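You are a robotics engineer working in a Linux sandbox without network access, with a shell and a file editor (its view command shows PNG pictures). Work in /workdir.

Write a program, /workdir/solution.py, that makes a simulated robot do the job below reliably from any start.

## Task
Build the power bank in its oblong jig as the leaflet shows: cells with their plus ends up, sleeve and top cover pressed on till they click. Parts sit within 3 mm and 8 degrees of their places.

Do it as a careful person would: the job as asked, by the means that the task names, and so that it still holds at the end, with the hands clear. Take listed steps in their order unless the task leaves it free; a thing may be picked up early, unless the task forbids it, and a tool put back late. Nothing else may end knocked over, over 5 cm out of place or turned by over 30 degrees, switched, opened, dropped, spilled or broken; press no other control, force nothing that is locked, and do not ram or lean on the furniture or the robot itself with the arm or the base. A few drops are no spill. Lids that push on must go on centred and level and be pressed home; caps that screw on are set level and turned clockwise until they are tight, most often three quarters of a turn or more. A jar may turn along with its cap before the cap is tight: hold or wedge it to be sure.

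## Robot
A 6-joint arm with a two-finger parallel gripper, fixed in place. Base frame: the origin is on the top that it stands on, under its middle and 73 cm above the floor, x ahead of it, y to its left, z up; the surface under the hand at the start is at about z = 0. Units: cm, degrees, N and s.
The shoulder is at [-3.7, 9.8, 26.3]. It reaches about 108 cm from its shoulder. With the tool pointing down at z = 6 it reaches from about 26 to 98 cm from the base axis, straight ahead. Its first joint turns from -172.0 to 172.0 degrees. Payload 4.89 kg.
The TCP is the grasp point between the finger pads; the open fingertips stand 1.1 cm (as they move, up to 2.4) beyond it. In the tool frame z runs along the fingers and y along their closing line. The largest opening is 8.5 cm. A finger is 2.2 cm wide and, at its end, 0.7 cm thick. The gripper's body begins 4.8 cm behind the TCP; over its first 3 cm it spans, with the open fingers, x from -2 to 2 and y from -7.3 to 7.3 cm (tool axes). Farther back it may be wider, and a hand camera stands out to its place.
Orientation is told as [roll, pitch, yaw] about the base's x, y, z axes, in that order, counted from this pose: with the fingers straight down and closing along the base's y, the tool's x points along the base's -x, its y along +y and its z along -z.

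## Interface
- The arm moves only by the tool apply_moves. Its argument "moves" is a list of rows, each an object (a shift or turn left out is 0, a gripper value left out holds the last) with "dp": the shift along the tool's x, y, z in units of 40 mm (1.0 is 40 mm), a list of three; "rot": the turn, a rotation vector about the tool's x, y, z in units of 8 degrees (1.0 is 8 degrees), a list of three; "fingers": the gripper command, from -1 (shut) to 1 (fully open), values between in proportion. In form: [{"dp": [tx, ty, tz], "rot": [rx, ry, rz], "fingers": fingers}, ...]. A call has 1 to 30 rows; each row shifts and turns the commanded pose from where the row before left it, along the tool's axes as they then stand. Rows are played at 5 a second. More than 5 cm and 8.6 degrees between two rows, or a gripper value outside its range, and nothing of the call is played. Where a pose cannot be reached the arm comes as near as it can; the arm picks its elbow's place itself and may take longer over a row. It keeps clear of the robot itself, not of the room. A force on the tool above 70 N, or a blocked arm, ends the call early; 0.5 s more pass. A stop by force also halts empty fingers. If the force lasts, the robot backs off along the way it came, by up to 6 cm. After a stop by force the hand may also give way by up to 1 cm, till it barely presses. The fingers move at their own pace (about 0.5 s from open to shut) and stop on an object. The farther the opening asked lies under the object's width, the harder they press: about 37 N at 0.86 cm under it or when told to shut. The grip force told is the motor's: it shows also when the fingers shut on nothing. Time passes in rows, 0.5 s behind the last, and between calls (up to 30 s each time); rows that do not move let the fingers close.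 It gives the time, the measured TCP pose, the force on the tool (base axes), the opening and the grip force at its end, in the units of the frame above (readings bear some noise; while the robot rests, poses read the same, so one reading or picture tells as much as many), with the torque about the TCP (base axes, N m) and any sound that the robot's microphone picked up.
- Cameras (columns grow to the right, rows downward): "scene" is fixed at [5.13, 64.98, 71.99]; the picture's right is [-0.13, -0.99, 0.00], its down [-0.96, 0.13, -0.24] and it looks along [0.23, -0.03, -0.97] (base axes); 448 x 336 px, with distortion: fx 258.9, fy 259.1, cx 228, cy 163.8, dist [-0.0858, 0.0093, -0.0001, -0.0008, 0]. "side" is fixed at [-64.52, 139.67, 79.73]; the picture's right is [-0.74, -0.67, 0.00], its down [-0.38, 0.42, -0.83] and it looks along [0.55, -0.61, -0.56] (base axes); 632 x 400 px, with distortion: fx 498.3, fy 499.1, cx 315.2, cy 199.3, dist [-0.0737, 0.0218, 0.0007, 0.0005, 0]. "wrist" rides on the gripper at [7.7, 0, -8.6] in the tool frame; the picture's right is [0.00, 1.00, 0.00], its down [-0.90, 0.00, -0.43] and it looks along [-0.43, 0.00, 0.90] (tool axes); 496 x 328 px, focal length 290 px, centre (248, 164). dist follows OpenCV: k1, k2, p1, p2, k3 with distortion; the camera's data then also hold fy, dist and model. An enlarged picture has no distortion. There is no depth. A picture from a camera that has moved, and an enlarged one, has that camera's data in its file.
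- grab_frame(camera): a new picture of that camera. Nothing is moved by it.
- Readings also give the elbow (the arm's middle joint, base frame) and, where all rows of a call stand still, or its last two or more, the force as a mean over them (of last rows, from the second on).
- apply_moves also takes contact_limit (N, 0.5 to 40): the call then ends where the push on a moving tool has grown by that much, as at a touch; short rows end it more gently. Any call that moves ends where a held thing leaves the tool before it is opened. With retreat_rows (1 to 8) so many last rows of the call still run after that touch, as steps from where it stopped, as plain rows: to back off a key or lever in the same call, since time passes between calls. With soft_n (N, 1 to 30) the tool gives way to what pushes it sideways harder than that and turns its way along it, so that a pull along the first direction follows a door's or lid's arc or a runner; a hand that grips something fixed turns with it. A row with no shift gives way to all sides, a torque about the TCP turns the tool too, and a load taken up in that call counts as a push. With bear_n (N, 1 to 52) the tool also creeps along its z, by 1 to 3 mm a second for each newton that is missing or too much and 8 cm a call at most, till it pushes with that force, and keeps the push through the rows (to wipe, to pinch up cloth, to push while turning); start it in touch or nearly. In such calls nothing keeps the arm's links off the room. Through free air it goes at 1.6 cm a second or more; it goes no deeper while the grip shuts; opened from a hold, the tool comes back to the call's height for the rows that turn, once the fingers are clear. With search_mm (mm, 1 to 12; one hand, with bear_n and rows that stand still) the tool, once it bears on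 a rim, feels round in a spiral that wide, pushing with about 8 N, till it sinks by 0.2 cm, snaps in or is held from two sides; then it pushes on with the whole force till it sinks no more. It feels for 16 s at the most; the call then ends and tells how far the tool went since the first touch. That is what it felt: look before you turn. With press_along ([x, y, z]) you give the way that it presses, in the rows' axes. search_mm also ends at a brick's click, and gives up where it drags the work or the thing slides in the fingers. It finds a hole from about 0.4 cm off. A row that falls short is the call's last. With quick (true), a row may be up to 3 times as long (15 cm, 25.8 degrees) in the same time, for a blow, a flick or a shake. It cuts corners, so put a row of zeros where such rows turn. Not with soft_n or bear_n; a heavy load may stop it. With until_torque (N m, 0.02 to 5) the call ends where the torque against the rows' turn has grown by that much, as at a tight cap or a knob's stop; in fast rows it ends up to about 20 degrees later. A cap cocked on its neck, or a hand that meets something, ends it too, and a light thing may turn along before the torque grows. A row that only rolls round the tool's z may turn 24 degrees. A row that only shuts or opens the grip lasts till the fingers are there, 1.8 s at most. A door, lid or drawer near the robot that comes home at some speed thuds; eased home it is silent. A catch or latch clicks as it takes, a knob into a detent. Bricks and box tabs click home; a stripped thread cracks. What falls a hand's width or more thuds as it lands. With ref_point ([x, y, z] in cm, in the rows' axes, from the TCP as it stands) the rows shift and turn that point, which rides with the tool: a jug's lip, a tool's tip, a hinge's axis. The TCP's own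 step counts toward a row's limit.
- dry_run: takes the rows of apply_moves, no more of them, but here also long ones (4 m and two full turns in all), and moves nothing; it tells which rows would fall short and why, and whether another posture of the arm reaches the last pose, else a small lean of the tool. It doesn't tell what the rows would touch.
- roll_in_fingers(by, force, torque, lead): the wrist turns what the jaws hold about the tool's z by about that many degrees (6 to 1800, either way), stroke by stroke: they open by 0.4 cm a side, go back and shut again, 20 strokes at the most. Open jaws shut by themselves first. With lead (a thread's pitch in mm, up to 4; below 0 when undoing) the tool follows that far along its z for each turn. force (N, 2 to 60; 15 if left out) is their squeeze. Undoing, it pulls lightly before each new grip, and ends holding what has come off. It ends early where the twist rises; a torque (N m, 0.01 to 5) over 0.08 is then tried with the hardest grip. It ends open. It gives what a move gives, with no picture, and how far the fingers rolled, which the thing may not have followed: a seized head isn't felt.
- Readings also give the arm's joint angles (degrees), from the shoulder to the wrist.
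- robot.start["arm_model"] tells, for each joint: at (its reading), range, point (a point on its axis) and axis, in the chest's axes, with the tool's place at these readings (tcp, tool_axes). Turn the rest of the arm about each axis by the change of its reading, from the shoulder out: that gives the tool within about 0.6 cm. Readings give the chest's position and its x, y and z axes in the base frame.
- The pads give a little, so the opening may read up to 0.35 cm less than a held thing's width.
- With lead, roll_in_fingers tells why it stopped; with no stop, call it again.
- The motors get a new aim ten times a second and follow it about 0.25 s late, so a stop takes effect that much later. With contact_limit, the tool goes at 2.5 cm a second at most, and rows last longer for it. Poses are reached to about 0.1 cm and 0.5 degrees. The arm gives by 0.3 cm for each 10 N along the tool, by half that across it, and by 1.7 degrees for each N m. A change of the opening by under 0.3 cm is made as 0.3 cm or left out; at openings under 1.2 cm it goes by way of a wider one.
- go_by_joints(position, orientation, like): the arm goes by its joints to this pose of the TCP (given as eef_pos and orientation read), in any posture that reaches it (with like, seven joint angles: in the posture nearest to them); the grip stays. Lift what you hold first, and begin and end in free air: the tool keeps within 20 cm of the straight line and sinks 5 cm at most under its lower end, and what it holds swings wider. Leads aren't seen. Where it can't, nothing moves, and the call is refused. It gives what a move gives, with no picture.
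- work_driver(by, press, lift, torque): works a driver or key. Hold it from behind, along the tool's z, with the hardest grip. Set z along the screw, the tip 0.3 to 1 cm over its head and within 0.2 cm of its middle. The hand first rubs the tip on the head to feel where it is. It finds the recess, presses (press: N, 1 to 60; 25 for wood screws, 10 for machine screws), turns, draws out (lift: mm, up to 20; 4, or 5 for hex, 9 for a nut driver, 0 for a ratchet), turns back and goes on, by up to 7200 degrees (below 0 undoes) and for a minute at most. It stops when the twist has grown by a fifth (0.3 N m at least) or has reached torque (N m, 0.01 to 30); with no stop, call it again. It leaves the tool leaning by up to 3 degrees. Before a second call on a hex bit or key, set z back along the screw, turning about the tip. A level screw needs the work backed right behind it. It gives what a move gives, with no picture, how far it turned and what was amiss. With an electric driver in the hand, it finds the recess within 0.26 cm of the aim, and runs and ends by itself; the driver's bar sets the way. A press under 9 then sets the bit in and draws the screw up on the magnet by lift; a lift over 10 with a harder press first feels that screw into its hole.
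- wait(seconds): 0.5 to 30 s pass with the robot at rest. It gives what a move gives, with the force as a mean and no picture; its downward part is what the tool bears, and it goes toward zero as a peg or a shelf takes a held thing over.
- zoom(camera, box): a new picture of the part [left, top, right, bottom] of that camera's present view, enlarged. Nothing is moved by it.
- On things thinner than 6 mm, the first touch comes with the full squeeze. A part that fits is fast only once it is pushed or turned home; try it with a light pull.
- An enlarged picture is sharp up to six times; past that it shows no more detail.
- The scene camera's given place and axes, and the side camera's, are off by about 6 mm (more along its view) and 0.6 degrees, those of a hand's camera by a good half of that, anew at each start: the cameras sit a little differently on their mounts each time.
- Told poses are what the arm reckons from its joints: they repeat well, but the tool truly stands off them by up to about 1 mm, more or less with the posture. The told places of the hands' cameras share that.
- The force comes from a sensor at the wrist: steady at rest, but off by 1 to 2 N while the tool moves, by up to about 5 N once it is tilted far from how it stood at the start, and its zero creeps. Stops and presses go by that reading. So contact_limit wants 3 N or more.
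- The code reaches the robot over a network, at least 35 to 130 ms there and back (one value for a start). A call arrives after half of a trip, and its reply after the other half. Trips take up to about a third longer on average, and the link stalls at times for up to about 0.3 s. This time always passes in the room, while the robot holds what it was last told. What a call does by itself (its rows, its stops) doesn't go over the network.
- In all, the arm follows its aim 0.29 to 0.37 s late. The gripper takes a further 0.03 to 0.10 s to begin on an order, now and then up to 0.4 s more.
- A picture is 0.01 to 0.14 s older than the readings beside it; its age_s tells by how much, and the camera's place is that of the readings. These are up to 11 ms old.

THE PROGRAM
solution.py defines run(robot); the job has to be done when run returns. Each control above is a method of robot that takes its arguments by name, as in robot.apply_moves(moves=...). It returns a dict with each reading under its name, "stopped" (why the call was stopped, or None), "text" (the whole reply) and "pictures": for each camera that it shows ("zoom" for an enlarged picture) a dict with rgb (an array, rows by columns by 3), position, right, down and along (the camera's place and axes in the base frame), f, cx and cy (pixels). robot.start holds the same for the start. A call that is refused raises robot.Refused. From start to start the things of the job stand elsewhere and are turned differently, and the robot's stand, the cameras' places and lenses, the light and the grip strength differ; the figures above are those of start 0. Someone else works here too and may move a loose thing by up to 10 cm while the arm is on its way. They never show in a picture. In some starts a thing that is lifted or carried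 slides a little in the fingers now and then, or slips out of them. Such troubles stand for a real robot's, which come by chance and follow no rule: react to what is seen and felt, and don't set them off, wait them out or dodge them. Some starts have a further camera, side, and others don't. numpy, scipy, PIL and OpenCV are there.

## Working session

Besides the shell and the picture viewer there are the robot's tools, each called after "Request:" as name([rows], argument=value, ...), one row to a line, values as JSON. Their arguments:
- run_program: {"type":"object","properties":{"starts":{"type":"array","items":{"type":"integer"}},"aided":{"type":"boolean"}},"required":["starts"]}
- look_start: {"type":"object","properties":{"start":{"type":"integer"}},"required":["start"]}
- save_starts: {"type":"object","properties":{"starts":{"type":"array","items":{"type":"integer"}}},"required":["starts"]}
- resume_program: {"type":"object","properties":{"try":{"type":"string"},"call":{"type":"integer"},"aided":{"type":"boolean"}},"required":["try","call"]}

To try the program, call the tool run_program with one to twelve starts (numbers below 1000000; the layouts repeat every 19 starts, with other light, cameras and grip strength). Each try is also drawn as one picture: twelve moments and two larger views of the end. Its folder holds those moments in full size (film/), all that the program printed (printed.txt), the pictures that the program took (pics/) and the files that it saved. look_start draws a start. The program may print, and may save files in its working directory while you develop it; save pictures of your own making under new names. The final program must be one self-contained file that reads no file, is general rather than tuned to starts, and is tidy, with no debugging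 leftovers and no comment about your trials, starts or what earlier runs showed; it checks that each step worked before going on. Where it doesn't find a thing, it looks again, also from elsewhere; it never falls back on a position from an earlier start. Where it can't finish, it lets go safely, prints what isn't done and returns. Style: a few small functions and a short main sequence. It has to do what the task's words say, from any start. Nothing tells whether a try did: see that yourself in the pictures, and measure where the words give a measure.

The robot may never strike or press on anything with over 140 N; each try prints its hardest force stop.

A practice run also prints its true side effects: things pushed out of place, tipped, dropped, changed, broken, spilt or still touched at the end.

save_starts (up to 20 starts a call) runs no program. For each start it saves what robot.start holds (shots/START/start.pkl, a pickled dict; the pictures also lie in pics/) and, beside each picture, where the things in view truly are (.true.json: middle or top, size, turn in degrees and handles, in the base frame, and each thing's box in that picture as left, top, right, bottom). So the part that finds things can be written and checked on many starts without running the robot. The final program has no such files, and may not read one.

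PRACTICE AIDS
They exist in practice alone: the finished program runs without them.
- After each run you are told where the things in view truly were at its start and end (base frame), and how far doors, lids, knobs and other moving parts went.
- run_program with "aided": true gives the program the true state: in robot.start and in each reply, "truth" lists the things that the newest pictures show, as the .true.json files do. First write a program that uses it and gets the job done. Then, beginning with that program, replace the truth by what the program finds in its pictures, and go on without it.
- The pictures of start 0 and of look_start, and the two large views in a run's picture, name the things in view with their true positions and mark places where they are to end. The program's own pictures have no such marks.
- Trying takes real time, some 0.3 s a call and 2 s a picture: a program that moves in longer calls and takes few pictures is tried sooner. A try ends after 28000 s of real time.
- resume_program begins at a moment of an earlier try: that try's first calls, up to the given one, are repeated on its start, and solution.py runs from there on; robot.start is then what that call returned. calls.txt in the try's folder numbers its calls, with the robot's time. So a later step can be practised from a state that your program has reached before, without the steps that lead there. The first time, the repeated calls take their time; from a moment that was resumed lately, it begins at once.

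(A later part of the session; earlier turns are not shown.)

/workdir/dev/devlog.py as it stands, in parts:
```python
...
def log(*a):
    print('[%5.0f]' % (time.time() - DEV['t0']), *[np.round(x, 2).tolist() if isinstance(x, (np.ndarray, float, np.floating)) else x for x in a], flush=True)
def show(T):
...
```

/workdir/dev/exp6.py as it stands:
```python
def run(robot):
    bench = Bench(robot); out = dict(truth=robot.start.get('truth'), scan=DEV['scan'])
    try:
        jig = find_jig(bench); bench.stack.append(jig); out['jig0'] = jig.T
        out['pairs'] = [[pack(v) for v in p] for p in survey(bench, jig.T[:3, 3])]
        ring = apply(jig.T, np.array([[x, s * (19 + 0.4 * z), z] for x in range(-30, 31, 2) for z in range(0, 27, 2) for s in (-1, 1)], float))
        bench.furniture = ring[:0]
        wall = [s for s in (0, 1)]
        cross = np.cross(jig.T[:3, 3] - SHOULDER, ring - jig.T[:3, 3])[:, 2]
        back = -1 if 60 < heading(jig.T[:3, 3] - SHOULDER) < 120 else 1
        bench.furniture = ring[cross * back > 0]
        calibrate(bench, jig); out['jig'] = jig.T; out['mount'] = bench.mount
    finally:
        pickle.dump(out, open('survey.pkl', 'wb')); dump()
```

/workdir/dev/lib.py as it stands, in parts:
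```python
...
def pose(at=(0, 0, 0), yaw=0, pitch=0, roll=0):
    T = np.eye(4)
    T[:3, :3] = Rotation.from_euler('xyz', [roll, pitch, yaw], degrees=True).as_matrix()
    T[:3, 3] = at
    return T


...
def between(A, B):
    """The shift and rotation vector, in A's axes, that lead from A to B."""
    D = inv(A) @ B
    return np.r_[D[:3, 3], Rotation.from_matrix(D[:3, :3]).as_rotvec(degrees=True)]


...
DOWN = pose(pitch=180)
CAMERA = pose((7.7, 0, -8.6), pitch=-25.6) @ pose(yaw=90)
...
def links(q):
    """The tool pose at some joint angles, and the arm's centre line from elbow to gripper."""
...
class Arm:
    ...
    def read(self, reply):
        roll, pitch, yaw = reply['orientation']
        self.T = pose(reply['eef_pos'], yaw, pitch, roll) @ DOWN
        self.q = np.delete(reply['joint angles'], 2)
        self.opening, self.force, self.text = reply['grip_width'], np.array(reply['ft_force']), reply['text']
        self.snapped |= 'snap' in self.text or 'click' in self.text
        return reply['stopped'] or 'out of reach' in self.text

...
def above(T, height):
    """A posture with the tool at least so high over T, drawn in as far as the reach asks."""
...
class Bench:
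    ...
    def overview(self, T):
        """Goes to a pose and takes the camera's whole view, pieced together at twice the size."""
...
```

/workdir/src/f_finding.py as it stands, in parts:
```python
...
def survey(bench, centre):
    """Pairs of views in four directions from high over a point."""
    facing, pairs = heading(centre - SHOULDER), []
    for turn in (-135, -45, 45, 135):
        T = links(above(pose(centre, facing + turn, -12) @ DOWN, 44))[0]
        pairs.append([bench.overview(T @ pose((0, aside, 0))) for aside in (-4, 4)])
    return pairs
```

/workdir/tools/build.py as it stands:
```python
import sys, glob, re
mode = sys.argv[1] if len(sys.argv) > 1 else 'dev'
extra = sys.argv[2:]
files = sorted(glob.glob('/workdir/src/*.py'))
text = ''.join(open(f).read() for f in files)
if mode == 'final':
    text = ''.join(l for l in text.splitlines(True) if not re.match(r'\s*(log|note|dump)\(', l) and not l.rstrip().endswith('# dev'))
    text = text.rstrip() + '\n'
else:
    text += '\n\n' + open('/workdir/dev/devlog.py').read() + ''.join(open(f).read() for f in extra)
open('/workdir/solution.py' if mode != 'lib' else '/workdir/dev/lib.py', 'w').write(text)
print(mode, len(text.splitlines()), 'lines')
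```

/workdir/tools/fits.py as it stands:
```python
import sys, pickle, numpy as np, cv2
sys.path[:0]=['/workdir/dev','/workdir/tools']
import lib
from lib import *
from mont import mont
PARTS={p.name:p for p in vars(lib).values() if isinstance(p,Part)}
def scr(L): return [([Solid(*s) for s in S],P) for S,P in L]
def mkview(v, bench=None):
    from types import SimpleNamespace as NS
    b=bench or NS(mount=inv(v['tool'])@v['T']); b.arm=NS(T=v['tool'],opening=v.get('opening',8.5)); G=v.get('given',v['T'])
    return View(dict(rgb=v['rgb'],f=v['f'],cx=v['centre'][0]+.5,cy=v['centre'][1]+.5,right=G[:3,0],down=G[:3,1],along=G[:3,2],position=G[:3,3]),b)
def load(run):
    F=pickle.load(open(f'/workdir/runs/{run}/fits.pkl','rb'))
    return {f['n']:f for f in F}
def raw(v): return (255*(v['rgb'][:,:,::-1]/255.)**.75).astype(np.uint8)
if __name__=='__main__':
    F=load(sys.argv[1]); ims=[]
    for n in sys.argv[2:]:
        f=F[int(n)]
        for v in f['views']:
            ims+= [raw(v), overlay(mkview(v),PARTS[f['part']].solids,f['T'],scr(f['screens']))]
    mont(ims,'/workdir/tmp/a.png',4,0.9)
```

Request:
run_program(starts=[0,20,2,22,4,24,6,26,8,28], aided=true)

```text
start 0: the program ran to its end; ended at 87 s after 88 calls; force stops 0; side effects: none; picture: runs/016_start0/film.png
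truly, at the start (base frame, cm): black bottom cap middle [24.3, 56.6, 0.9], turned -168.0 degrees; yellow cell spacer middle [-2.7, 95.9, 1.1], turned -141.0 degrees; green round cell middle [1.3, 87.6, 3.3], turned 132.0 degrees; green round cell middle [22.5, 75.6, 3.3], turned -137.0 degrees; green round cell middle [28.7, 94.7, 3.3], turned -94.0 degrees; green round cell middle [7.1, 81.8, 3.3], turned 154.0 degrees; green round cell middle [16.8, 52.0, 3.3], turned -45.0 degrees; green round cell middle [-2.6, 84.4, 3.3], turned -177.0 degrees; orange cell spacer middle [13.2, 28.9, 1.4], turned 1.0 degrees; blue contact plate middle [1.5, 42.0, 1.2], turned -90.0 degrees; green converter board middle [0.7, 74.9, 1.1], turned 145.0 degrees; red push cap middle [9.4, 94.8, 1.0], turned 53.0 degrees; white torch lens middle [28.9, 41.8, 0.9], turned 176.0 degrees; teal case sleeve middle [-4.5, 50.1, 2.7], turned 170.0 degrees; black top cover middle [5.7, 53.2, 0.6], turned 113.0 degrees; yellow current meter middle [28.0, 19.7, 5.6], turned -90.0 degrees
truly, at the end (base frame, cm): black bottom cap middle [24.3, 56.6, 0.9], turned -168.0 degrees; yellow cell spacer middle [-2.7, 95.9, 1.1], turned -141.0 degrees; green round cell middle [1.3, 87.6, 3.3], turned 132.0 degrees; green round cell middle [22.5, 75.6, 3.3], turned -137.0 degrees; green round cell middle [28.7, 94.7, 3.3], turned -94.0 degrees; green round cell middle [7.1, 81.8, 3.3], turned 154.0 degrees; green round cell middle [16.8, 52.0, 3.3], turned -45.0 degrees; green round cell middle [-2.6, 84.4, 3.3], turned -177.0 degrees; orange cell spacer middle [13.2, 28.9, 1.4], turned 1.0 degrees; blue contact plate middle [1.5, 42.0, 1.2], turned -90.0 degrees; green converter board middle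 [0.7, 74.9, 1.1], turned 145.0 degrees; red push cap middle [9.4, 94.8, 1.0], turned 53.0 degrees; white torch lens middle [28.9, 41.8, 0.9], turned 176.0 degrees; teal case sleeve middle [-4.5, 50.1, 2.7], turned 170.0 degrees; black top cover middle [5.7, 53.2, 0.6], turned 113.0 degrees; leaflet middle [45.5, 69.9, 13.3], turned -80.0 degrees
[    8] scan 0 0 0.5099999904632568 [14.85, 67.21, 0.0, 90.0, 0.0, 0.0]
[    9] fit001 jig jig [14.73, 67.15, -0.0, 90.06, 0.0, -0.0] sup 0.83 d [-0.07, 0.11, -0.0, -0.0, 0.0, 0.06]
[   37] fit002 calib jig [14.73, 67.29, 0.17, 89.98, 0.21, 0.28] sup 0.84 d [0.14, 0.0, 0.17, 0.28, 0.21, -0.08]
[   40] fit003 calib jig [14.5, 67.28, 0.17, 89.7, 0.44, -0.38] sup 0.84 d [0.13, 0.23, 0.17, -0.38, 0.44, -0.35]
[   42] fit004 calib jig [14.5, 67.2, 0.06, 90.06, -0.01, -0.32] sup 0.89 d [0.05, 0.24, 0.06, -0.32, -0.01, -0.0]
[   44] fit005 calib jig [14.33, 67.06, 0.04, 89.74, -0.38, -0.4] sup 0.82 d [-0.09, 0.41, 0.04, -0.4, -0.38, -0.32]
[   46] fit006 calib jig [14.4, 67.09, 0.33, 89.93, -0.14, -0.46] sup 0.9 d [-0.05, 0.33, 0.33, -0.46, -0.14, -0.12]
[   47] fit007 calib jig [14.42, 66.86, 0.09, 90.04, -0.61, -0.16] sup 0.86 d [-0.28, 0.31, 0.09, -0.16, -0.61, -0.02]
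[   49] fit008 calib jig [14.79, 66.88, 0.16, 89.97, -0.31, 0.53] sup 0.89 d [-0.27, -0.05, 0.16, 0.53, -0.31, -0.09]
[   50] calib [-0.45, 0.24, 0.09, 0.43, 0.4, 0.11, -0.09, 0.14, 0.07, -0.01] [14.59, 67.06, 0.07, 90.04, 0.0, -0.0] rms mm 0.17 7

start 20: the program ran to its end; ended at 92 s after 91 calls; force stops 0; side effects: none; picture: runs/016_start20/film.png
truly, at the start (base frame, cm): black bottom cap middle [4.8, 79.0, 0.9], turned -96.0 degrees; yellow cell spacer middle [28.3, 95.5, 1.1], turned -71.0 degrees; green round cell middle [-4.6, 73.3, 3.3], turned 161.0 degrees; green round cell middle [7.4, 64.9, 3.3], turned -2.0 degrees; green round cell middle [-2.2, 55.7, 3.3], turned -142.0 degrees; green round cell middle [25.4, 88.6, 3.3], turned 52.0 degrees; green round cell middle [21.6, 84.8, 3.3], turned -101.0 degrees; green round cell middle [-2.9, 88.4, 3.3], turned 15.0 degrees; orange cell spacer middle [25.1, 74.7, 1.4], turned -32.0 degrees; blue contact plate middle [4.3, 48.0, 1.2], turned -79.0 degrees; green converter board middle [16.1, 59.2, 1.1], turned 135.0 degrees; red push cap middle [3.0, 86.0, 1.0], turned -9.0 degrees; white torch lens middle [17.3, 52.0, 0.9], turned -153.0 degrees; teal case sleeve middle [22.7, 39.9, 2.7], turned -108.0 degrees; black top cover middle [11.1, 36.9, 0.6], turned 167.0 degrees; white spacer block middle [10.0, 47.0, 0.5], turned -90.0 degrees
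truly, at the end (base frame, cm): black bottom cap middle [4.8, 79.0, 0.9], turned -96.0 degrees; yellow cell spacer middle [28.3, 95.5, 1.1], turned -71.0 degrees; green round cell middle [-4.6, 73.3, 3.3], turned 161.0 degrees; green round cell middle [7.4, 64.9, 3.3], turned -2.0 degrees; green round cell middle [-2.2, 55.7, 3.3], turned -142.0 degrees; green round cell middle [25.4, 88.6, 3.3], turned 52.0 degrees; green round cell middle [21.6, 84.8, 3.3], turned -101.0 degrees; green round cell middle [-2.9, 88.4, 3.3], turned 15.0 degrees; orange cell spacer middle [25.1, 74.7, 1.4], turned -32.0 degrees; blue contact plate middle [4.3, 48.0, 1.2], turned -79.0 degrees; green converter board middle [16.1, 59.2, 1.1], turned 135.0 degrees; red push cap middle [3.0, 86.0, 1.0], turned -9.0 degrees; white torch lens middle [17.3, 52.0, 0.9], turned -153.0 degrees; teal case sleeve middle [22.7, 39.9, 2.7], turned -108.0 degrees; black top cover middle [11.1, 36.9, 0.6], turned 167.0 degrees; leaflet middle [41.7, 67.3, 13.3], turned -89.0 degrees
[   11] scan 0 0 0.4699999988079071 [14.43, 72.12, 0.0, 90.0, 0.0, 0.0]
[   12] fit001 jig jig [14.43, 72.03, -0.0, 90.27, 0.0, 0.0] sup 0.91 d [-0.09, 0.0, -0.0, 0.0, 0.0, 0.27]
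[   40] fit002 calib jig [14.47, 71.88, 0.17, 90.23, -0.42, 0.17] sup 0.96 d [-0.15, -0.05, 0.17, 0.17, -0.42, -0.04]
[   42] fit003 calib jig [14.49, 71.88, 0.16, 90.25, -0.14, 0.19] sup 0.94 d [-0.15, -0.07, 0.16, 0.19, -0.14, -0.02]
[   44] fit004 calib jig [14.59, 71.95, 0.18, 90.09, -0.11, 0.05] sup 0.88 d [-0.08, -0.16, 0.18, 0.05, -0.11, -0.18]
[   46] fit005 calib jig [14.65, 71.95, 0.16, 90.28, 0.14, 0.1] sup 0.87 d [-0.08, -0.23, 0.16, 0.1, 0.14, 0.01]
[   48] fit006 calib jig [14.57, 72.02, 0.08, 90.19, 0.26, 0.2] sup 0.92 d [-0.02, -0.14, 0.08, 0.2, 0.26, -0.08]
[   50] fit007 calib jig [14.58, 72.13, 0.19, 90.1, 0.15, -0.05] sup 0.84 d [0.09, -0.15, 0.19, -0.05, 0.15, -0.17]
[   52] fit008 calib jig [14.56, 72.07, 0.18, 90.26, 0.23, -0.11] sup 0.86 d [0.04, -0.13, 0.18, -0.11, 0.23, -0.01]
[   54] fit009 calib jig [14.35, 72.07, 0.13, 90.19, -0.03, -0.15] sup 0.91 d [0.04, 0.08, 0.13, -0.15, -0.03, -0.08]
[   54] calib [0.26, -0.21, 0.1, -0.19, -0.27, 0.04, -0.04, -0.08, 0.01, -0.24] [14.5, 71.99, 0.01, 90.03, 0.0, 0.0] rms mm 0.14 8

start 2: the program ran to its end; ended at 86 s after 88 calls; force stops 0; side effects: none; picture: runs/016_start2/film.png
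truly, at the start (base frame, cm): black bottom cap middle [62.4, -5.4, 0.9], turned -161.0 degrees; yellow cell spacer middle [49.5, 3.5, 1.1], turned 17.0 degrees; green round cell middle [67.2, 27.3, 3.3], turned 69.0 degrees; green round cell middle [72.0, 6.5, 3.3], turned -71.0 degrees; green round cell middle [61.8, 1.4, 3.3], turned -86.0 degrees; green round cell middle [69.4, -0.7, 3.3], turned 102.0 degrees; green round cell middle [90.5, 15.3, 3.3], turned 63.0 degrees; green round cell middle [47.2, 20.6, 3.3], turned -63.0 degrees; orange cell spacer middle [83.9, -2.5, 1.4], turned -140.0 degrees; blue contact plate middle [93.3, 4.9, 1.2], turned 18.0 degrees; green converter board middle [84.4, 6.8, 1.1], turned 51.0 degrees; red push cap middle [94.0, 17.5, 1.0], turned 170.0 degrees; white torch lens middle [101.0, 2.0, 0.9], turned 31.0 degrees; teal case sleeve middle [107.4, 18.2, 2.7], turned 68.0 degrees; black top cover middle [94.5, 25.3, 0.6], turned 7.0 degrees; orange back cover middle [32.5, 14.5, 3.4], turned 0.0 degrees
truly, at the end (base frame, cm): black bottom cap middle [62.4, -5.4, 0.9], turned -161.0 degrees; yellow cell spacer middle [49.5, 3.5, 1.1], turned 17.0 degrees; green round cell middle [67.2, 27.3, 3.3], turned 69.0 degrees; green round cell middle [72.0, 6.5, 3.3], turned -71.0 degrees; green round cell middle [61.8, 1.4, 3.3], turned -86.0 degrees; green round cell middle [69.4, -0.7, 3.3], turned 102.0 degrees; green round cell middle [90.5, 15.3, 3.3], turned 63.0 degrees; green round cell middle [47.2, 20.6, 3.3], turned -63.0 degrees; orange cell spacer middle [83.9, -2.5, 1.4], turned -140.0 degrees; blue contact plate middle [93.3, 4.9, 1.2], turned 18.0 degrees; green converter board middle [84.4, 6.8, 1.1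], turned 51.0 degrees; red push cap middle [94.0, 17.5, 1.0], turned 170.0 degrees; white torch lens middle [101.0, 2.0, 0.9], turned 31.0 degrees; teal case sleeve middle [107.4, 18.2, 2.7], turned 68.0 degrees; black top cover middle [94.5, 25.3, 0.6], turned 7.0 degrees; wooden cell block middle [59.0, 17.0, 0.8], turned 0.0 degrees
[   10] scan 0 0 0.47999998927116394 [78.17, 13.73, 0.0, 0.0, 0.0, 0.0]
[   11] fit001 jig jig [78.15, 13.64, 0.0, -0.13, 0.0, -0.0] sup 0.62 d [-0.01, -0.09, 0.0, -0.0, 0.0, -0.13]
[   37] fit002 calib jig [78.07, 15.18, 0.87, -0.16, 0.29, 0.25] sup 0.93 d [-0.09, 1.54, 0.87, 0.25, 0.29, -0.03]
[   39] fit003 calib jig [77.56, 14.48, 0.86, -0.17, -0.13, -0.24] sup 0.9 d [-0.6, 0.85, 0.86, -0.24, -0.13, -0.04]
[   41] fit004 calib jig [77.12, 14.06, 0.34, -0.33, -0.26, -0.13] sup 0.9 d [-1.04, 0.42, 0.34, -0.13, -0.26, -0.2]
[   43] fit005 calib jig [77.35, 14.0, 0.87, -0.22, -0.23, -0.14] sup 0.91 d [-0.8, 0.37, 0.87, -0.14, -0.23, -0.09]
[   45] fit006 calib jig [77.96, 13.93, 0.88, -0.18, -0.27, -0.07] sup 0.91 d [-0.19, 0.29, 0.88, -0.07, -0.27, -0.05]
[   46] fit007 calib jig [78.47, 13.73, 0.53, -0.22, -0.09, 0.17] sup 0.94 d [0.32, 0.09, 0.53, 0.17, -0.09, -0.09]
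[   48] fit008 calib jig [78.76, 14.29, 0.85, -0.22, -0.02, 0.31] sup 0.99 d [0.61, 0.65, 0.85, 0.31, -0.02, -0.09]
[   48] calib [0.15, 0.25, 1.07, 0.09, 0.3, -0.16, -0.14, 0.87, 0.0, 0.21] [78.01, 14.5, 0.0, 0.08, 0.0, -0.0] rms mm 0.11 7

start 22: the program crashed; ended at 39 s after 52 calls; force stops 0; side effects: none; picture: runs/016_start22/film.png
truly, at the start (base frame, cm): black bottom cap middle [43.4, -41.5, 0.9], turned 118.0 degrees; yellow cell spacer middle [58.5, -16.1, 1.1], turned -58.0 degrees; green round cell middle [37.1, -45.8, 3.3], turned 2.0 degrees; green round cell middle [65.6, -27.8, 3.3], turned 118.0 degrees; green round cell middle [79.5, -42.4, 3.3], turned 121.0 degrees; green round cell middle [41.7, -28.7, 3.3], turned -30.0 degrees; green round cell middle [50.9, -52.0, 3.3], turned -139.0 degrees; green round cell middle [53.8, -46.3, 3.3], turned 139.0 degrees; orange cell spacer middle [60.8, -55.4, 1.4], turned 43.0 degrees; blue contact plate middle [76.8, -74.6, 1.2], turned -24.0 degrees; green converter board middle [84.6, -55.6, 1.1], turned -171.0 degrees; red push cap middle [68.1, -71.6, 1.0], turned -172.0 degrees; white torch lens middle [50.8, -57.6, 0.9], turned 45.0 degrees; teal case sleeve middle [100.0, -48.0, 2.7], turned 39.0 degrees; black top cover middle [70.3, -61.8, 0.6], turned -172.0 degrees; leaflet middle [81.5, -18.3, 13.3], turned -44.0 degrees
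truly, at the end (base frame, cm): black bottom cap middle [43.4, -41.5, 0.9], turned 118.0 degrees; yellow cell spacer middle [58.5, -16.1, 1.1], turned -58.0 degrees; green round cell middle [37.1, -45.8, 3.3], turned 2.0 degrees; green round cell middle [65.6, -27.8, 3.3], turned 118.0 degrees; green round cell middle [79.5, -42.4, 3.3], turned 121.0 degrees; green round cell middle [41.7, -28.7, 3.3], turned -30.0 degrees; green round cell middle [50.9, -52.0, 3.3], turned -139.0 degrees; green round cell middle [53.8, -46.3, 3.3], turned 139.0 degrees; orange cell spacer middle [60.8, -55.4, 1.4], turned 43.0 degrees; blue contact plate middle [76.8, -74.6, 1.2], turned -24.0 degrees; green converter board middle [84.6, -55.6, 1.1], turned -171.0 degrees; red push cap middle [68.1, -71.6, 1.0], turned -172.0 degrees; white torch lens middle [50.8, -57.6, 0.9], turned 45.0 degrees; teal case sleeve middle [100.0, -48.0, 2.7], turned 39.0 degrees; black top cover middle [70.3, -61.8, 0.6], turned -172.0 degrees
[    9] scan 0 0 0.46000000834465027 [65.31, -44.68, 0.0, 135.0, 0.0, 0.0]
[   10] fit001 jig jig [65.25, -44.59, -0.0, 135.13, -0.0, -0.0] sup 0.71 d [0.1, -0.02, -0.0, -0.0, -0.0, 0.13]
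Traceback (most recent call last):
  File "solution.py", line 798, in run
    out['pairs'] = [[pack(v) for v in p] for p in survey(bench, jig.T[:3, 3])]
                                                  ~~~~~~^^^^^^^^^^^^^^^^^^^^^
  File "solution.py", line 633, in survey
    pairs.append([bench.overview(T @ pose((0, aside, 0))) for aside in (-4, 4)])
                  ~~~~~~~~~~~~~~^^^^^^^^^^^^^^^^^^^^^^^^^
  File "solution.py", line 487, in overview
    self.travel(T)
    ~~~~~~~~~~~^^^
  File "solution.py", line 472, in travel
    raise Trouble('there is no free way')
<run_path>.Trouble: there is no free way

start 4: the program ran to its end; ended at 86 s after 88 calls; force stops 0; side effects: none; picture: runs/016_start4/film.png
truly, at the start (base frame, cm): black bottom cap middle [57.9, 2.4, 0.9], turned 176.0 degrees; yellow cell spacer middle [66.1, -1.4, 1.1], turned 96.0 degrees; green round cell middle [45.2, 6.0, 3.3], turned 91.0 degrees; green round cell middle [76.9, 18.6, 3.3], turned 52.0 degrees; green round cell middle [58.5, 11.0, 3.3], turned 174.0 degrees; green round cell middle [57.2, 30.4, 3.3], turned 69.0 degrees; green round cell middle [71.7, 1.5, 3.3], turned -151.0 degrees; green round cell middle [51.1, 2.6, 3.3], turned 31.0 degrees; orange cell spacer middle [90.1, 0.8, 1.4], turned -12.0 degrees; blue contact plate middle [80.2, 1.5, 1.2], turned 25.0 degrees; green converter board middle [85.4, 25.6, 1.8], turned -30.0 degrees; red push cap middle [45.1, 27.2, 1.0], turned -129.0 degrees; white torch lens middle [99.8, -6.0, 0.9], turned -124.0 degrees; teal case sleeve middle [104.8, 13.3, 2.7], turned -61.0 degrees; black top cover middle [90.7, 27.4, 0.6], turned -102.0 degrees; wooden cell block middle [49.0, 17.0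, 0.8], turned 0.0 degrees
truly, at the end (base frame, cm): black bottom cap middle [57.9, 2.4, 0.9], turned 176.0 degrees; yellow cell spacer middle [66.1, -1.4, 1.1], turned 96.0 degrees; green round cell middle [45.2, 6.0, 3.3], turned 91.0 degrees; green round cell middle [76.9, 18.6, 3.3], turned 52.0 degrees; green round cell middle [58.5, 11.0, 3.3], turned 174.0 degrees; green round cell middle [57.2, 30.4, 3.3], turned 69.0 degrees; green round cell middle [71.7, 1.5, 3.3], turned -151.0 degrees; green round cell middle [51.1, 2.6, 3.3], turned 31.0 degrees; orange cell spacer middle [90.1, 0.8, 1.4], turned -12.0 degrees; blue contact plate middle [80.2, 1.5, 1.2], turned 25.0 degrees; green converter board middle [85.4, 25.6, 1.8], turned -30.0 degrees; red push cap middle [45.1, 27.2, 1.0], turned -129.0 degrees; white torch lens middle [99.8, -6.0, 0.9], turned -124.0 degrees; teal case sleeve middle [104.8, 13.3, 2.7], turned -61.0 degrees; black top cover middle [90.7, 27.4, 0.6], turned -102.0 degrees; white spacer block middle [80.2, 1.5, 0.5], turned 25.0 degrees
[    9] scan 0 0 0.4399999976158142 [68.45, 14.23, 0.0, 0.0, 0.0, 0.0]
[   10] fit001 jig jig [68.36, 14.27, 0.0, -0.14, -0.0, 0.0] sup 0.8 d [-0.08, 0.04, 0.0, 0.0, -0.0, -0.14]
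[   37] fit002 calib jig [67.95, 14.43, 0.16, -0.15, 0.2, -0.25] sup 0.87 d [-0.41, 0.16, 0.16, -0.25, 0.2, -0.0]
[   39] fit003 calib jig [68.14, 14.3, 0.14, -0.17, -0.18, -0.35] sup 0.9 d [-0.23, 0.03, 0.14, -0.35, -0.18, -0.03]
[   41] fit004 calib jig [68.05, 14.4, 0.16, -0.2, -0.39, -0.05] sup 0.85 d [-0.31, 0.13, 0.16, -0.05, -0.39, -0.06]
[   43] fit005 calib jig [68.18, 14.37, 0.25, -0.17, -0.36, 0.14] sup 0.92 d [-0.18, 0.09, 0.25, 0.14, -0.36, -0.03]
[   45] fit006 calib jig [68.17, 14.5, 0.17, -0.15, -0.3, 0.08] sup 0.89 d [-0.19, 0.23, 0.17, 0.08, -0.3, -0.01]
[   47] fit007 calib jig [68.12, 14.51, 0.21, -0.15, -0.11, 0.17] sup 0.97 d [-0.24, 0.23, 0.21, 0.17, -0.11, -0.01]
[   49] fit008 calib jig [68.06, 14.57, 0.22, -0.16, 0.09, 0.28] sup 0.96 d [-0.3, 0.3, 0.22, 0.28, 0.09, -0.02]
[   49] calib [0.0, -0.04, 0.18, 0.23, 0.15, 0.0, -0.31, 0.19, -0.01, 0.05] [68.06, 14.47, -0.01, -0.09, -0.0, 0.0] rms mm 0.08 7

start 24: the program ran to its end; ended at 104 s after 95 calls; force stops 0; side effects: none; picture: runs/016_start24/film.png
truly, at the start (base frame, cm): black bottom cap middle [78.3, -2.8, 0.9], turned -167.0 degrees; yellow cell spacer middle [35.0, 9.1, 1.1], turned 156.0 degrees; green round cell middle [60.4, 22.3, 3.3], turned -161.0 degrees; green round cell middle [60.2, 1.0, 3.3], turned -113.0 degrees; green round cell middle [48.1, 7.5, 3.3], turned -108.0 degrees; green round cell middle [49.0, 29.4, 3.3], turned 92.0 degrees; green round cell middle [41.1, -4.2, 3.3], turned 47.0 degrees; green round cell middle [52.7, -4.6, 3.3], turned 18.0 degrees; orange cell spacer middle [81.6, 5.2, 1.4], turned -12.0 degrees; blue contact plate middle [91.3, -5.5, 1.2], turned 14.0 degrees; green converter board middle [63.3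, 7.2, 1.6], turned 157.0 degrees; red push cap middle [99.3, 20.2, 1.0], turned -44.0 degrees; white torch lens middle [98.9, 9.0, 0.9], turned 53.0 degrees; teal case sleeve middle [83.3, 23.6, 2.7], turned -24.0 degrees; black top cover middle [67.9, -2.6, 0.6], turned -61.0 degrees
truly, at the end (base frame, cm): black bottom cap middle [78.3, -2.8, 0.9], turned -167.0 degrees; yellow cell spacer middle [35.0, 9.1, 1.1], turned 156.0 degrees; green round cell middle [60.4, 22.3, 3.3], turned -161.0 degrees; green round cell middle [60.2, 1.0, 3.3], turned -113.0 degrees; green round cell middle [48.1, 7.5, 3.3], turned -108.0 degrees; green round cell middle [49.0, 29.4, 3.3], turned 92.0 degrees; green round cell middle [41.1, -4.2, 3.3], turned 47.0 degrees; green round cell middle [52.7, -4.6, 3.3], turned 18.0 degrees; orange cell spacer middle [81.6, 5.2, 1.4], turned -12.0 degrees; blue contact plate middle [91.3, -5.5, 1.2], turned 14.0 degrees; green converter board middle [63.3, 7.2, 1.6], turned 157.0 degrees; red push cap middle [99.3, 20.2, 1.0], turned -44.0 degrees; white torch lens middle [98.9, 9.0, 0.9], turned 53.0 degrees; teal case sleeve middle [83.3, 23.6, 2.7], turned -24.0 degrees; black top cover middle [67.9, -2.6, 0.6], turned -61.0 degrees; wooden cell block middle [49.0, 17.0, 0.8], turned 0.0 degrees
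[   11] scan 0 0 0.14000000059604645 [58.96, -7.84, 0.0, 0.0, 0.0, 0.0]
[   21] scan 0 -55 0.4099999964237213 [67.99, 14.73, 0.0, 0.0, 0.0, 0.0]
[   22] fit001 jig jig [67.91, 14.7, 0.0, 0.03, -0.0, 0.0] sup 0.91 d [-0.08, -0.03, 0.0, 0.0, -0.0, 0.03]
[   51] fit002 calib jig [68.07, 14.52, 0.11, 0.05, 0.41, -0.45] sup 0.87 d [0.16, -0.18, 0.11, -0.45, 0.41, 0.02]
[   53] fit003 calib jig [68.02, 14.63, 0.05, -0.02, -0.41, 0.42] sup 0.88 d [0.11, -0.07, 0.05, 0.42, -0.41, -0.05]
[   55] fit004 calib jig [67.89, 14.54, 0.04, 0.09, -0.13, -0.04] sup 0.81 d [-0.02, -0.16, 0.04, -0.04, -0.13, 0.06]
[   57] fit005 calib jig [67.88, 14.56, 0.2, 0.04, 0.07, 0.07] sup 0.86 d [-0.03, -0.14, 0.2, 0.07, 0.07, 0.01]
[   59] fit006 calib jig [67.91, 14.49, 0.14, 0.04, 0.07, 0.05] sup 0.88 d [-0.0, -0.21, 0.14, 0.05, 0.07, 0.0]
[   60] fit007 calib jig [67.96, 14.4, 0.07, 0.06, 0.06, 0.14] sup 0.89 d [0.05, -0.3, 0.07, 0.14, 0.06, 0.02]
[   62] fit008 calib jig [67.99, 14.37, 0.1, 0.09, -0.09, 0.11] sup 0.9 d [0.08, -0.33, 0.1, 0.11, -0.09, 0.05]
[   62] calib [-0.08, 0.04, 0.12, 0.04, 0.01, -0.0, 0.08, -0.2, 0.01, 0.04] [67.99, 14.5, 0.01, 0.08, -0.0, 0.0] rms mm 0.16 7

start 6: the program ran to its end; ended at 90 s after 91 calls; force stops 0; side effects: none; picture: runs/016_start6/film.png
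truly, at the start (base frame, cm): black bottom cap middle [5.8, 79.4, 0.9], turned 176.0 degrees; yellow cell spacer middle [13.9, 98.7, 1.1], turned 141.0 degrees; green round cell middle [-3.8, 84.9, 3.3], turned 144.0 degrees; green round cell middle [27.7, 72.1, 3.3], turned -54.0 degrees; green round cell middle [30.2, 87.3, 3.3], turned 120.0 degrees; green round cell middle [-5.3, 92.3, 3.3], turned 167.0 degrees; green round cell middle [25.8, 93.9, 3.3], turned 136.0 degrees; green round cell middle [26.8, 55.1, 3.3], turned 64.0 degrees; orange cell spacer middle [-6.9, 66.3, 1.4], turned -87.0 degrees; blue contact plate middle [13.8, 55.1, 1.2], turned -90.0 degrees; green converter board middle [14.9, 45.6, 1.1], turned 111.0 degrees; red push cap middle [1.3, 68.7, 1.0], turned 160.0 degrees; white torch lens middle [22.1, 73.0, 0.9], turned -82.0 degrees; teal case sleeve middle [27.2, 47.9, 2.7], turned -79.0 degrees; black top cover middle [2.3, 62.6, 0.6], turned 169.0 degrees; leaflet middle [45.9, 66.1, 13.3], turned -88.0 degrees
truly, at the end (base frame, cm): black bottom cap middle [5.8, 79.4, 0.9], turned 176.0 degrees; yellow cell spacer middle [13.9, 98.7, 1.1], turned 141.0 degrees; green round cell middle [-3.8, 84.9, 3.3], turned 144.0 degrees; green round cell middle [27.7, 72.1, 3.3], turned -54.0 degrees; green round cell middle [30.2, 87.3, 3.3], turned 120.0 degrees; green round cell middle [-5.3, 92.3, 3.3], turned 167.0 degrees; green round cell middle [25.8, 93.9, 3.3], turned 136.0 degrees; green round cell middle [26.8, 55.1, 3.3], turned 64.0 degrees; orange cell spacer middle [-6.9, 66.3, 1.4], turned -87.0 degrees; blue contact plate middle [13.8, 55.1, 1.2], turned -90.0 degrees; green converter board middle [14.9, 45.6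, 1.1], turned 111.0 degrees; red push cap middle [1.3, 68.7, 1.0], turned 160.0 degrees; white torch lens middle [22.1, 73.0, 0.9], turned -82.0 degrees; teal case sleeve middle [27.2, 47.9, 2.7], turned -79.0 degrees; black top cover middle [2.3, 62.6, 0.6], turned 169.0 degrees; white spacer block middle [13.8, 55.1, 0.5], turned -90.0 degrees
[    9] scan 0 0 0.5299999713897705 [14.27, 66.83, 0.0, 90.0, 0.0, 0.0]
[   10] fit001 jig jig [14.27, 66.88, 0.0, 89.8, -0.0, 0.0] sup 0.89 d [0.05, -0.0, 0.0, 0.0, -0.0, -0.2]
[   38] fit002 calib jig [14.25, 67.16, -0.06, 89.83, -0.31, 0.12] sup 0.93 d [0.28, 0.02, -0.06, 0.12, -0.31, 0.03]
[   40] fit003 calib jig [14.25, 66.97, -0.24, 89.93, -0.11, -0.02] sup 0.91 d [0.09, 0.02, -0.24, -0.02, -0.11, 0.13]
[   42] fit004 calib jig [14.35, 66.8, 0.01, 89.78, -0.02, -0.05] sup 0.89 d [-0.08, -0.08, 0.01, -0.05, -0.02, -0.02]
[   44] fit005 calib jig [14.52, 66.83, -0.25, 90.05, 0.05, 0.34] sup 0.79 d [-0.05, -0.25, -0.25, 0.34, 0.06, 0.25]
[   46] fit006 calib jig [14.48, 66.67, -0.16, 89.83, 0.19, 0.17] sup 0.95 d [-0.21, -0.21, -0.16, 0.17, 0.19, 0.03]
[   48] fit007 calib jig [14.67, 66.89, -0.01, 89.79, -0.03, -0.0] sup 0.87 d [0.01, -0.4, -0.01, -0.0, -0.03, -0.0]
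[   50] fit008 calib jig [14.66, 67.0, -0.16, 89.97, 0.35, -0.03] sup 0.88 d [0.12, -0.39, -0.16, -0.03, 0.35, 0.17]
[   52] fit009 calib jig [14.7, 67.23, -0.14, 89.82, 0.03, -0.1] sup 0.9 d [0.35, -0.43, -0.14, -0.1, 0.03, 0.03]
[   52] calib [0.12, 0.2, 0.07, -0.1, -0.06, -0.28, 0.13, -0.21, -0.05, 0.28] [14.48, 67.01, -0.05, 90.08, -0.0, 0.0] rms mm 0.11 8

start 26: the program ran to its end; ended at 91 s after 91 calls; force stops 0; side effects: none; picture: runs/016_start26/film.png
truly, at the start (base frame, cm): black bottom cap middle [5.5, 86.2, 0.9], turned 167.0 degrees; yellow cell spacer middle [-5.3, 92.6, 1.1], turned 4.0 degrees; green round cell middle [25.1, 76.3, 3.3], turned 67.0 degrees; green round cell middle [28.3, 95.1, 3.3], turned 42.0 degrees; green round cell middle [21.5, 61.7, 3.3], turned -33.0 degrees; green round cell middle [9.4, 92.9, 3.3], turned -64.0 degrees; green round cell middle [28.6, 80.7, 3.3], turned -108.0 degrees; green round cell middle [4.7, 78.4, 3.3], turned 24.0 degrees; orange cell spacer middle [-3.6, 63.8, 1.4], turned 12.0 degrees; blue contact plate middle [2.4, 41.3, 1.2], turned -105.0 degrees; green converter board middle [-0.9, 50.6, 1.1], turned -95.0 degrees; red push cap middle [-4.4, 71.1, 1.0], turned 46.0 degrees; white torch lens middle [26.0, 53.2, 0.9], turned 81.0 degrees; teal case sleeve middle [25.1, 38.6, 2.7], turned 86.0 degrees; black top cover middle [18.2, 53.4, 0.6], turned 6.0 degrees; yellow current meter middle [28.0, 24.7, 5.6], turned -90.0 degrees
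truly, at the end (base frame, cm): black bottom cap middle [5.5, 86.2, 0.9], turned 167.0 degrees; yellow cell spacer middle [-5.3, 92.6, 1.1], turned 4.0 degrees; green round cell middle [25.1, 76.3, 3.3], turned 67.0 degrees; green round cell middle [28.3, 95.1, 3.3], turned 42.0 degrees; green round cell middle [21.5, 61.7, 3.3], turned -33.0 degrees; green round cell middle [9.4, 92.9, 3.3], turned -64.0 degrees; green round cell middle [28.6, 80.7, 3.3], turned -108.0 degrees; green round cell middle [4.7, 78.4, 3.3], turned 24.0 degrees; orange cell spacer middle [-3.6, 63.8, 1.4], turned 12.0 degrees; blue contact plate middle [2.4, 41.3, 1.2], turned -105.0 degrees; green converter board middle [-0.9, 50.6, 1.1], turned -95.0 degrees; red push cap middle [-4.4, 71.1, 1.0], turned 46.0 degrees; white torch lens middle [26.0, 53.2, 0.9], turned 81.0 degrees; teal case sleeve middle [25.1, 38.6, 2.7], turned 86.0 degrees; black top cover middle [18.2, 53.4, 0.6], turned 6.0 degrees; leaflet middle [42.6, 80.9, 13.3], turned -92.0 degrees
[    9] scan 0 0 0.5199999809265137 [14.61, 72.44, 0.0, 90.0, 0.0, 0.0]
[   11] fit001 jig jig [14.52, 72.46, -0.0, 90.25, 0.0, 0.0] sup 0.8 d [0.03, 0.1, -0.0, 0.0, 0.0, 0.25]
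[   40] fit002 calib jig [15.04, 71.7, -0.46, 90.24, -0.05, -0.19] sup 0.96 d [-0.77, -0.52, -0.46, -0.19, -0.05, -0.01]
[   42] fit003 calib jig [15.33, 72.09, -0.1, 90.28, -0.02, -0.25] sup 0.88 d [-0.38, -0.81, -0.1, -0.25, -0.02, 0.03]
[   44] fit004 calib jig [14.78, 72.49, -0.46, 90.14, -0.37, -0.09] sup 0.78 d [0.02, -0.26, -0.46, -0.09, -0.37, -0.11]
[   46] fit005 calib jig [14.49, 72.8, -0.04, 90.34, -0.23, 0.04] sup 0.84 d [0.34, 0.03, -0.04, 0.04, -0.23, 0.09]
[   48] fit006 calib jig [14.39, 72.74, -0.4, 90.25, -0.08, 0.19] sup 0.96 d [0.27, 0.12, -0.4, 0.19, -0.08, 0.0]
[   50] fit007 calib jig [14.08, 72.32, -0.46, 90.2, -0.09, 0.15] sup 0.89 d [-0.14, 0.44, -0.46, 0.15, -0.09, -0.06]
[   51] fit008 calib jig [13.89, 71.91, -0.09, 90.26, -0.12, 0.29] sup 0.83 d [-0.55, 0.63, -0.09, 0.29, -0.12, 0.01]
[   53] fit009 calib jig [14.07, 71.54, -0.43, 90.23, 0.1, 0.03] sup 0.91 d [-0.92, 0.45, -0.43, 0.03, 0.1, -0.02]
[   53] calib [-0.02, -0.32, -0.61, 0.08, -0.29, 0.1, -0.44, -0.02, 0.02, -0.22] [14.53, 72.03, 0.02, 90.03, 0.0, 0.0] rms mm 0.11 8

start 8: the program ran to its end; ended at 84 s after 88 calls; force stops 0; side effects: none; picture: runs/016_start8/film.png
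truly, at the start (base frame, cm): black bottom cap middle [81.4, 7.2, 0.9], turned 159.0 degrees; yellow cell spacer middle [47.4, 31.6, 1.1], turned 170.0 degrees; green round cell middle [47.7, 2.9, 3.3], turned 167.0 degrees; green round cell middle [46.8, -5.6, 3.3], turned 29.0 degrees; green round cell middle [39.7, 9.2, 3.3], turned 108.0 degrees; green round cell middle [60.6, 21.0, 3.3], turned -71.0 degrees; green round cell middle [40.4, -6.7, 3.3], turned -1.0 degrees; green round cell middle [65.9, 26.3, 3.3], turned 160.0 degrees; orange cell spacer middle [61.4, 0.4, 1.4], turned -80.0 degrees; blue contact plate middle [95.1, 0.5, 1.2], turned 5.0 degrees; green converter board middle [84.0, 22.5, 1.9], turned 49.0 degrees; red push cap middle [71.1, 0.4, 1.0], turned 59.0 degrees; white torch lens middle [106.3, 7.8, 0.9], turned 85.0 degrees; teal case sleeve middle [102.1, 19.6, 2.7], turned 52.0 degrees; black top cover middle [87.6, 19.4, 0.6], turned 18.0 degrees; wooden cell block middle [49.0, 17.0, 0.8], turned 0.0 degrees
truly, at the end (base frame, cm): black bottom cap middle [81.4, 7.2, 0.9], turned 159.0 degrees; yellow cell spacer middle [47.4, 31.6, 1.1], turned 170.0 degrees; green round cell middle [47.7, 2.9, 3.3], turned 167.0 degrees; green round cell middle [46.8, -5.6, 3.3], turned 29.0 degrees; green round cell middle [39.7, 9.2, 3.3], turned 108.0 degrees; green round cell middle [60.6, 21.0, 3.3], turned -71.0 degrees; green round cell middle [40.4, -6.7, 3.3], turned -1.0 degrees; green round cell middle [65.9, 26.3, 3.3], turned 160.0 degrees; orange cell spacer middle [61.4, 0.4, 1.4], turned -80.0 degrees; blue contact plate middle [95.1, 0.5, 1.2], turned 5.0 degrees; green converter board middle [84.0, 22.5, 1.9], turned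 49.0 degrees; red push cap middle [71.1, 0.4, 1.0], turned 59.0 degrees; white torch lens middle [106.3, 7.8, 0.9], turned 85.0 degrees; teal case sleeve middle [102.1, 19.6, 2.7], turned 52.0 degrees; black top cover middle [87.6, 19.4, 0.6], turned 18.0 degrees; wooden cell block middle [49.0, 17.0, 0.8], turned 0.0 degrees
[    9] scan 0 0 0.5299999713897705 [68.12, 14.44, 0.0, 0.0, 0.0, 0.0]
[   10] fit001 jig jig [68.13, 14.43, 0.0, 0.43, -0.0, -0.0] sup 0.9 d [0.0, -0.01, 0.0, -0.0, -0.0, 0.43]
[   39] fit002 calib jig [67.74, 14.42, 0.2, 0.34, 0.62, -0.22] sup 0.88 d [-0.39, -0.01, 0.2, -0.22, 0.62, -0.08]
[   42] fit003 calib jig [68.03, 14.41, 0.08, 0.34, -0.18, -0.46] sup 0.88 d [-0.1, -0.02, 0.08, -0.46, -0.18, -0.09]
[   43] fit004 calib jig [68.02, 14.55, 0.23, 0.07, -0.56, -0.4] sup 0.89 d [-0.11, 0.12, 0.23, -0.4, -0.56, -0.36]
[   46] fit005 calib jig [68.23, 14.47, 0.41, 0.37, -0.41, -0.18] sup 0.9 d [0.1, 0.04, 0.41, -0.18, -0.41, -0.06]
[   48] fit006 calib jig [68.01, 14.67, 0.18, 0.42, -0.4, 0.06] sup 0.92 d [-0.11, 0.23, 0.18, 0.06, -0.4, -0.01]
[   50] fit007 calib jig [67.97, 14.73, 0.25, 0.2, -0.27, 0.51] sup 0.96 d [-0.15, 0.3, 0.25, 0.51, -0.27, -0.23]
[   52] fit008 calib jig [67.76, 14.77, 0.31, 0.32, 0.12, 0.66] sup 0.96 d [-0.37, 0.34, 0.31, 0.66, 0.12, -0.11]
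[   52] calib [-0.12, -0.05, 0.11, 0.38, 0.31, 0.38, -0.24, 0.14, 0.07, -0.3] [67.89, 14.57, 0.07, 0.13, -0.0, -0.0] rms mm 0.13 7

start 28: the program ran to its end; ended at 91 s after 91 calls; force stops 0; side effects: none; picture: runs/016_start28/film.png
truly, at the start (base frame, cm): black bottom cap middle [26.7, 83.9, 0.9], turned -101.0 degrees; yellow cell spacer middle [0.5, 96.6, 1.1], turned 164.0 degrees; green round cell middle [4.3, 77.6, 3.3], turned -74.0 degrees; green round cell middle [-1.0, 70.4, 3.3], turned 45.0 degrees; green round cell middle [-6.7, 70.3, 3.3], turned -137.0 degrees; green round cell middle [27.3, 95.1, 3.3], turned -90.0 degrees; green round cell middle [7.4, 83.6, 3.3], turned 43.0 degrees; green round cell middle [7.2, 60.9, 3.3], turned -175.0 degrees; orange cell spacer middle [0.0, 61.5, 1.4], turned 121.0 degrees; blue contact plate middle [0.0, 51.3, 1.2], turned -64.0 degrees; green converter board middle [15.9, 54.3, 2.1], turned -71.0 degrees; red push cap middle [-6.8, 59.9, 1.0], turned -69.0 degrees; white torch lens middle [4.8, 70.1, 0.9], turned 174.0 degrees; teal case sleeve middle [1.8, 34.9, 2.7], turned -86.0 degrees; black top cover middle [18.7, 52.4, 0.6], turned -105.0 degrees; white spacer block middle [10.0, 47.0, 0.5], turned -90.0 degrees
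truly, at the end (base frame, cm): black bottom cap middle [26.7, 83.9, 0.9], turned -101.0 degrees; yellow cell spacer middle [0.5, 96.6, 1.1], turned 164.0 degrees; green round cell middle [4.3, 77.6, 3.3], turned -74.0 degrees; green round cell middle [-1.0, 70.4, 3.3], turned 45.0 degrees; green round cell middle [-6.7, 70.3, 3.3], turned -137.0 degrees; green round cell middle [27.3, 95.1, 3.3], turned -90.0 degrees; green round cell middle [7.4, 83.6, 3.3], turned 43.0 degrees; green round cell middle [7.2, 60.9, 3.3], turned -175.0 degrees; orange cell spacer middle [0.0, 61.5, 1.4], turned 121.0 degrees; blue contact plate middle [0.0, 51.3, 1.2], turned -64.0 degrees; green converter board middle [15.9, 54.3, 2.1], turned -71.0 degrees; red push cap middle [-6.8, 59.9, 1.0], turned -69.0 degrees; white torch lens middle [4.8, 70.1, 0.9], turned 174.0 degrees; teal case sleeve middle [1.8, 34.9, 2.7], turned -86.0 degrees; black top cover middle [18.7, 52.4, 0.6], turned -105.0 degrees; leaflet middle [45.1, 67.1, 13.3], turned -79.0 degrees
[    8] scan 0 0 0.3499999940395355 [14.37, 72.04, 0.0, 90.0, 0.0, 0.0]
[    9] fit001 jig jig [14.3, 72.13, -0.0, 89.41, 0.0, -0.0] sup 0.94 d [0.09, 0.07, -0.0, -0.0, 0.0, -0.59]
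[   36] fit002 calib jig [14.91, 72.19, -0.16, 89.57, -0.07, -0.15] sup 0.97 d [0.07, -0.6, -0.16, -0.15, -0.07, 0.16]
[   39] fit003 calib jig [14.66, 72.37, -0.12, 89.6, -0.27, -0.1] sup 0.96 d [0.25, -0.35, -0.12, -0.1, -0.27, 0.19]
[   41] fit004 calib jig [14.38, 72.46, -0.16, 89.52, -0.17, -0.03] sup 0.9 d [0.33, -0.07, -0.16, -0.03, -0.17, 0.11]
[   43] fit005 calib jig [14.12, 72.22, -0.03, 89.78, -0.03, 0.45] sup 0.89 d [0.08, 0.18, -0.03, 0.45, -0.03, 0.36]
[   45] fit006 calib jig [14.08, 72.05, -0.18, 89.54, 0.07, 0.21] sup 0.99 d [-0.09, 0.22, -0.18, 0.21, 0.07, 0.12]
[   47] fit007 calib jig [14.12, 71.86, -0.12, 89.52, -0.01, -0.07] sup 0.93 d [-0.27, 0.18, -0.12, -0.07, -0.01, 0.11]
[   49] fit008 calib jig [14.26, 71.64, -0.01, 89.57, 0.22, -0.07] sup 0.92 d [-0.49, 0.04, -0.01, -0.07, 0.22, 0.16]
[   51] fit009 calib jig [14.68, 71.64, -0.16, 89.53, 0.09, -0.11] sup 0.91 d [-0.49, -0.38, -0.16, -0.11, 0.09, 0.12]
[   51] calib [-0.38, -0.07, -0.16, -0.05, 0.01, -0.45, -0.12, -0.21, -0.0, 0.55] [14.51, 72.01, -0.0, 89.97, 0.0, -0.0] rms mm 0.15 8
```

```bash
cd /workdir && python3 - <<'E'
p='dev/devlog.py'; s=open(p).read()
s=s.replace("for x in a], flush=True)","for x in a], file=open('log.txt', 'a'), flush=True)")
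s=s.replace("np.round(x, 2).tolist()","np.round(np.asarray(x, float), 2).tolist()")
open(p,'w').write(s)
p='src/f_finding.py'; s=open(p).read()
s=s.replace("""        T = links(above(pose(centre, facing + turn, -12) @ DOWN, 44))[0]
        pairs.append([bench.overview(T @ pose((0, aside, 0))) for aside in (-4, 4)])
""","""        T = pose(centre, facing + turn, -12) @ DOWN
        pairs.append([bench.overview(links(above(T @ pose((0, aside, 0)), 44))[0]) for aside in (-4, 4)])
""")
open(p,'w').write(s)
E
python3 tools/build.py lib;python3 tools/build.py dev dev/exp6.py; cat > tmp/t2.py <<'E'
import sys,time,glob
sys.path[:0]=['/workdir/tools']
from fits import *
for r in ['016_start0','016_start4']:
    F=load(r)
    for f in F.values():
        v=f['views'][0]; print(np.round(between(CAMERA,inv(v['tool'])@v['given']),3))
    print()
E
python3 tmp/t2.py
```

```text
lib 793 lines
dev 807 lines
[ 0.128  0.068 -0.027  0.139 -0.005  0.089]
[ 0.031 -0.094 -0.045  0.079  0.025  0.107]
[ 0.105 -0.014 -0.076  0.12  -0.002  0.071]
[ 0.113  0.052 -0.005  0.068  0.015  0.109]
[ 0.058  0.064  0.082  0.057 -0.091  0.063]
[ 0.069  0.138  0.027  0.073 -0.025  0.086]
[-0.015  0.156  0.036  0.096 -0.077  0.094]
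[-0.121  0.046 -0.019  0.093 -0.079  0.071]

[ 0.034  0.055  0.027  0.055 -0.029  0.001]
[ 0.069 -0.034 -0.047  0.044 -0.029  0.085]
[ 0.107  0.057 -0.034  0.026 -0.086 -0.015]
[ 0.041  0.08   0.088  0.073 -0.09  -0.052]
[ 0.047  0.088  0.015  0.114 -0.064 -0.005]
[-0.039  0.092  0.005  0.167 -0.01   0.023]
[-0.075  0.056  0.01   0.154 -0.034  0.089]
[-0.089 -0.019 -0.034  0.174  0.038  0.091]
```

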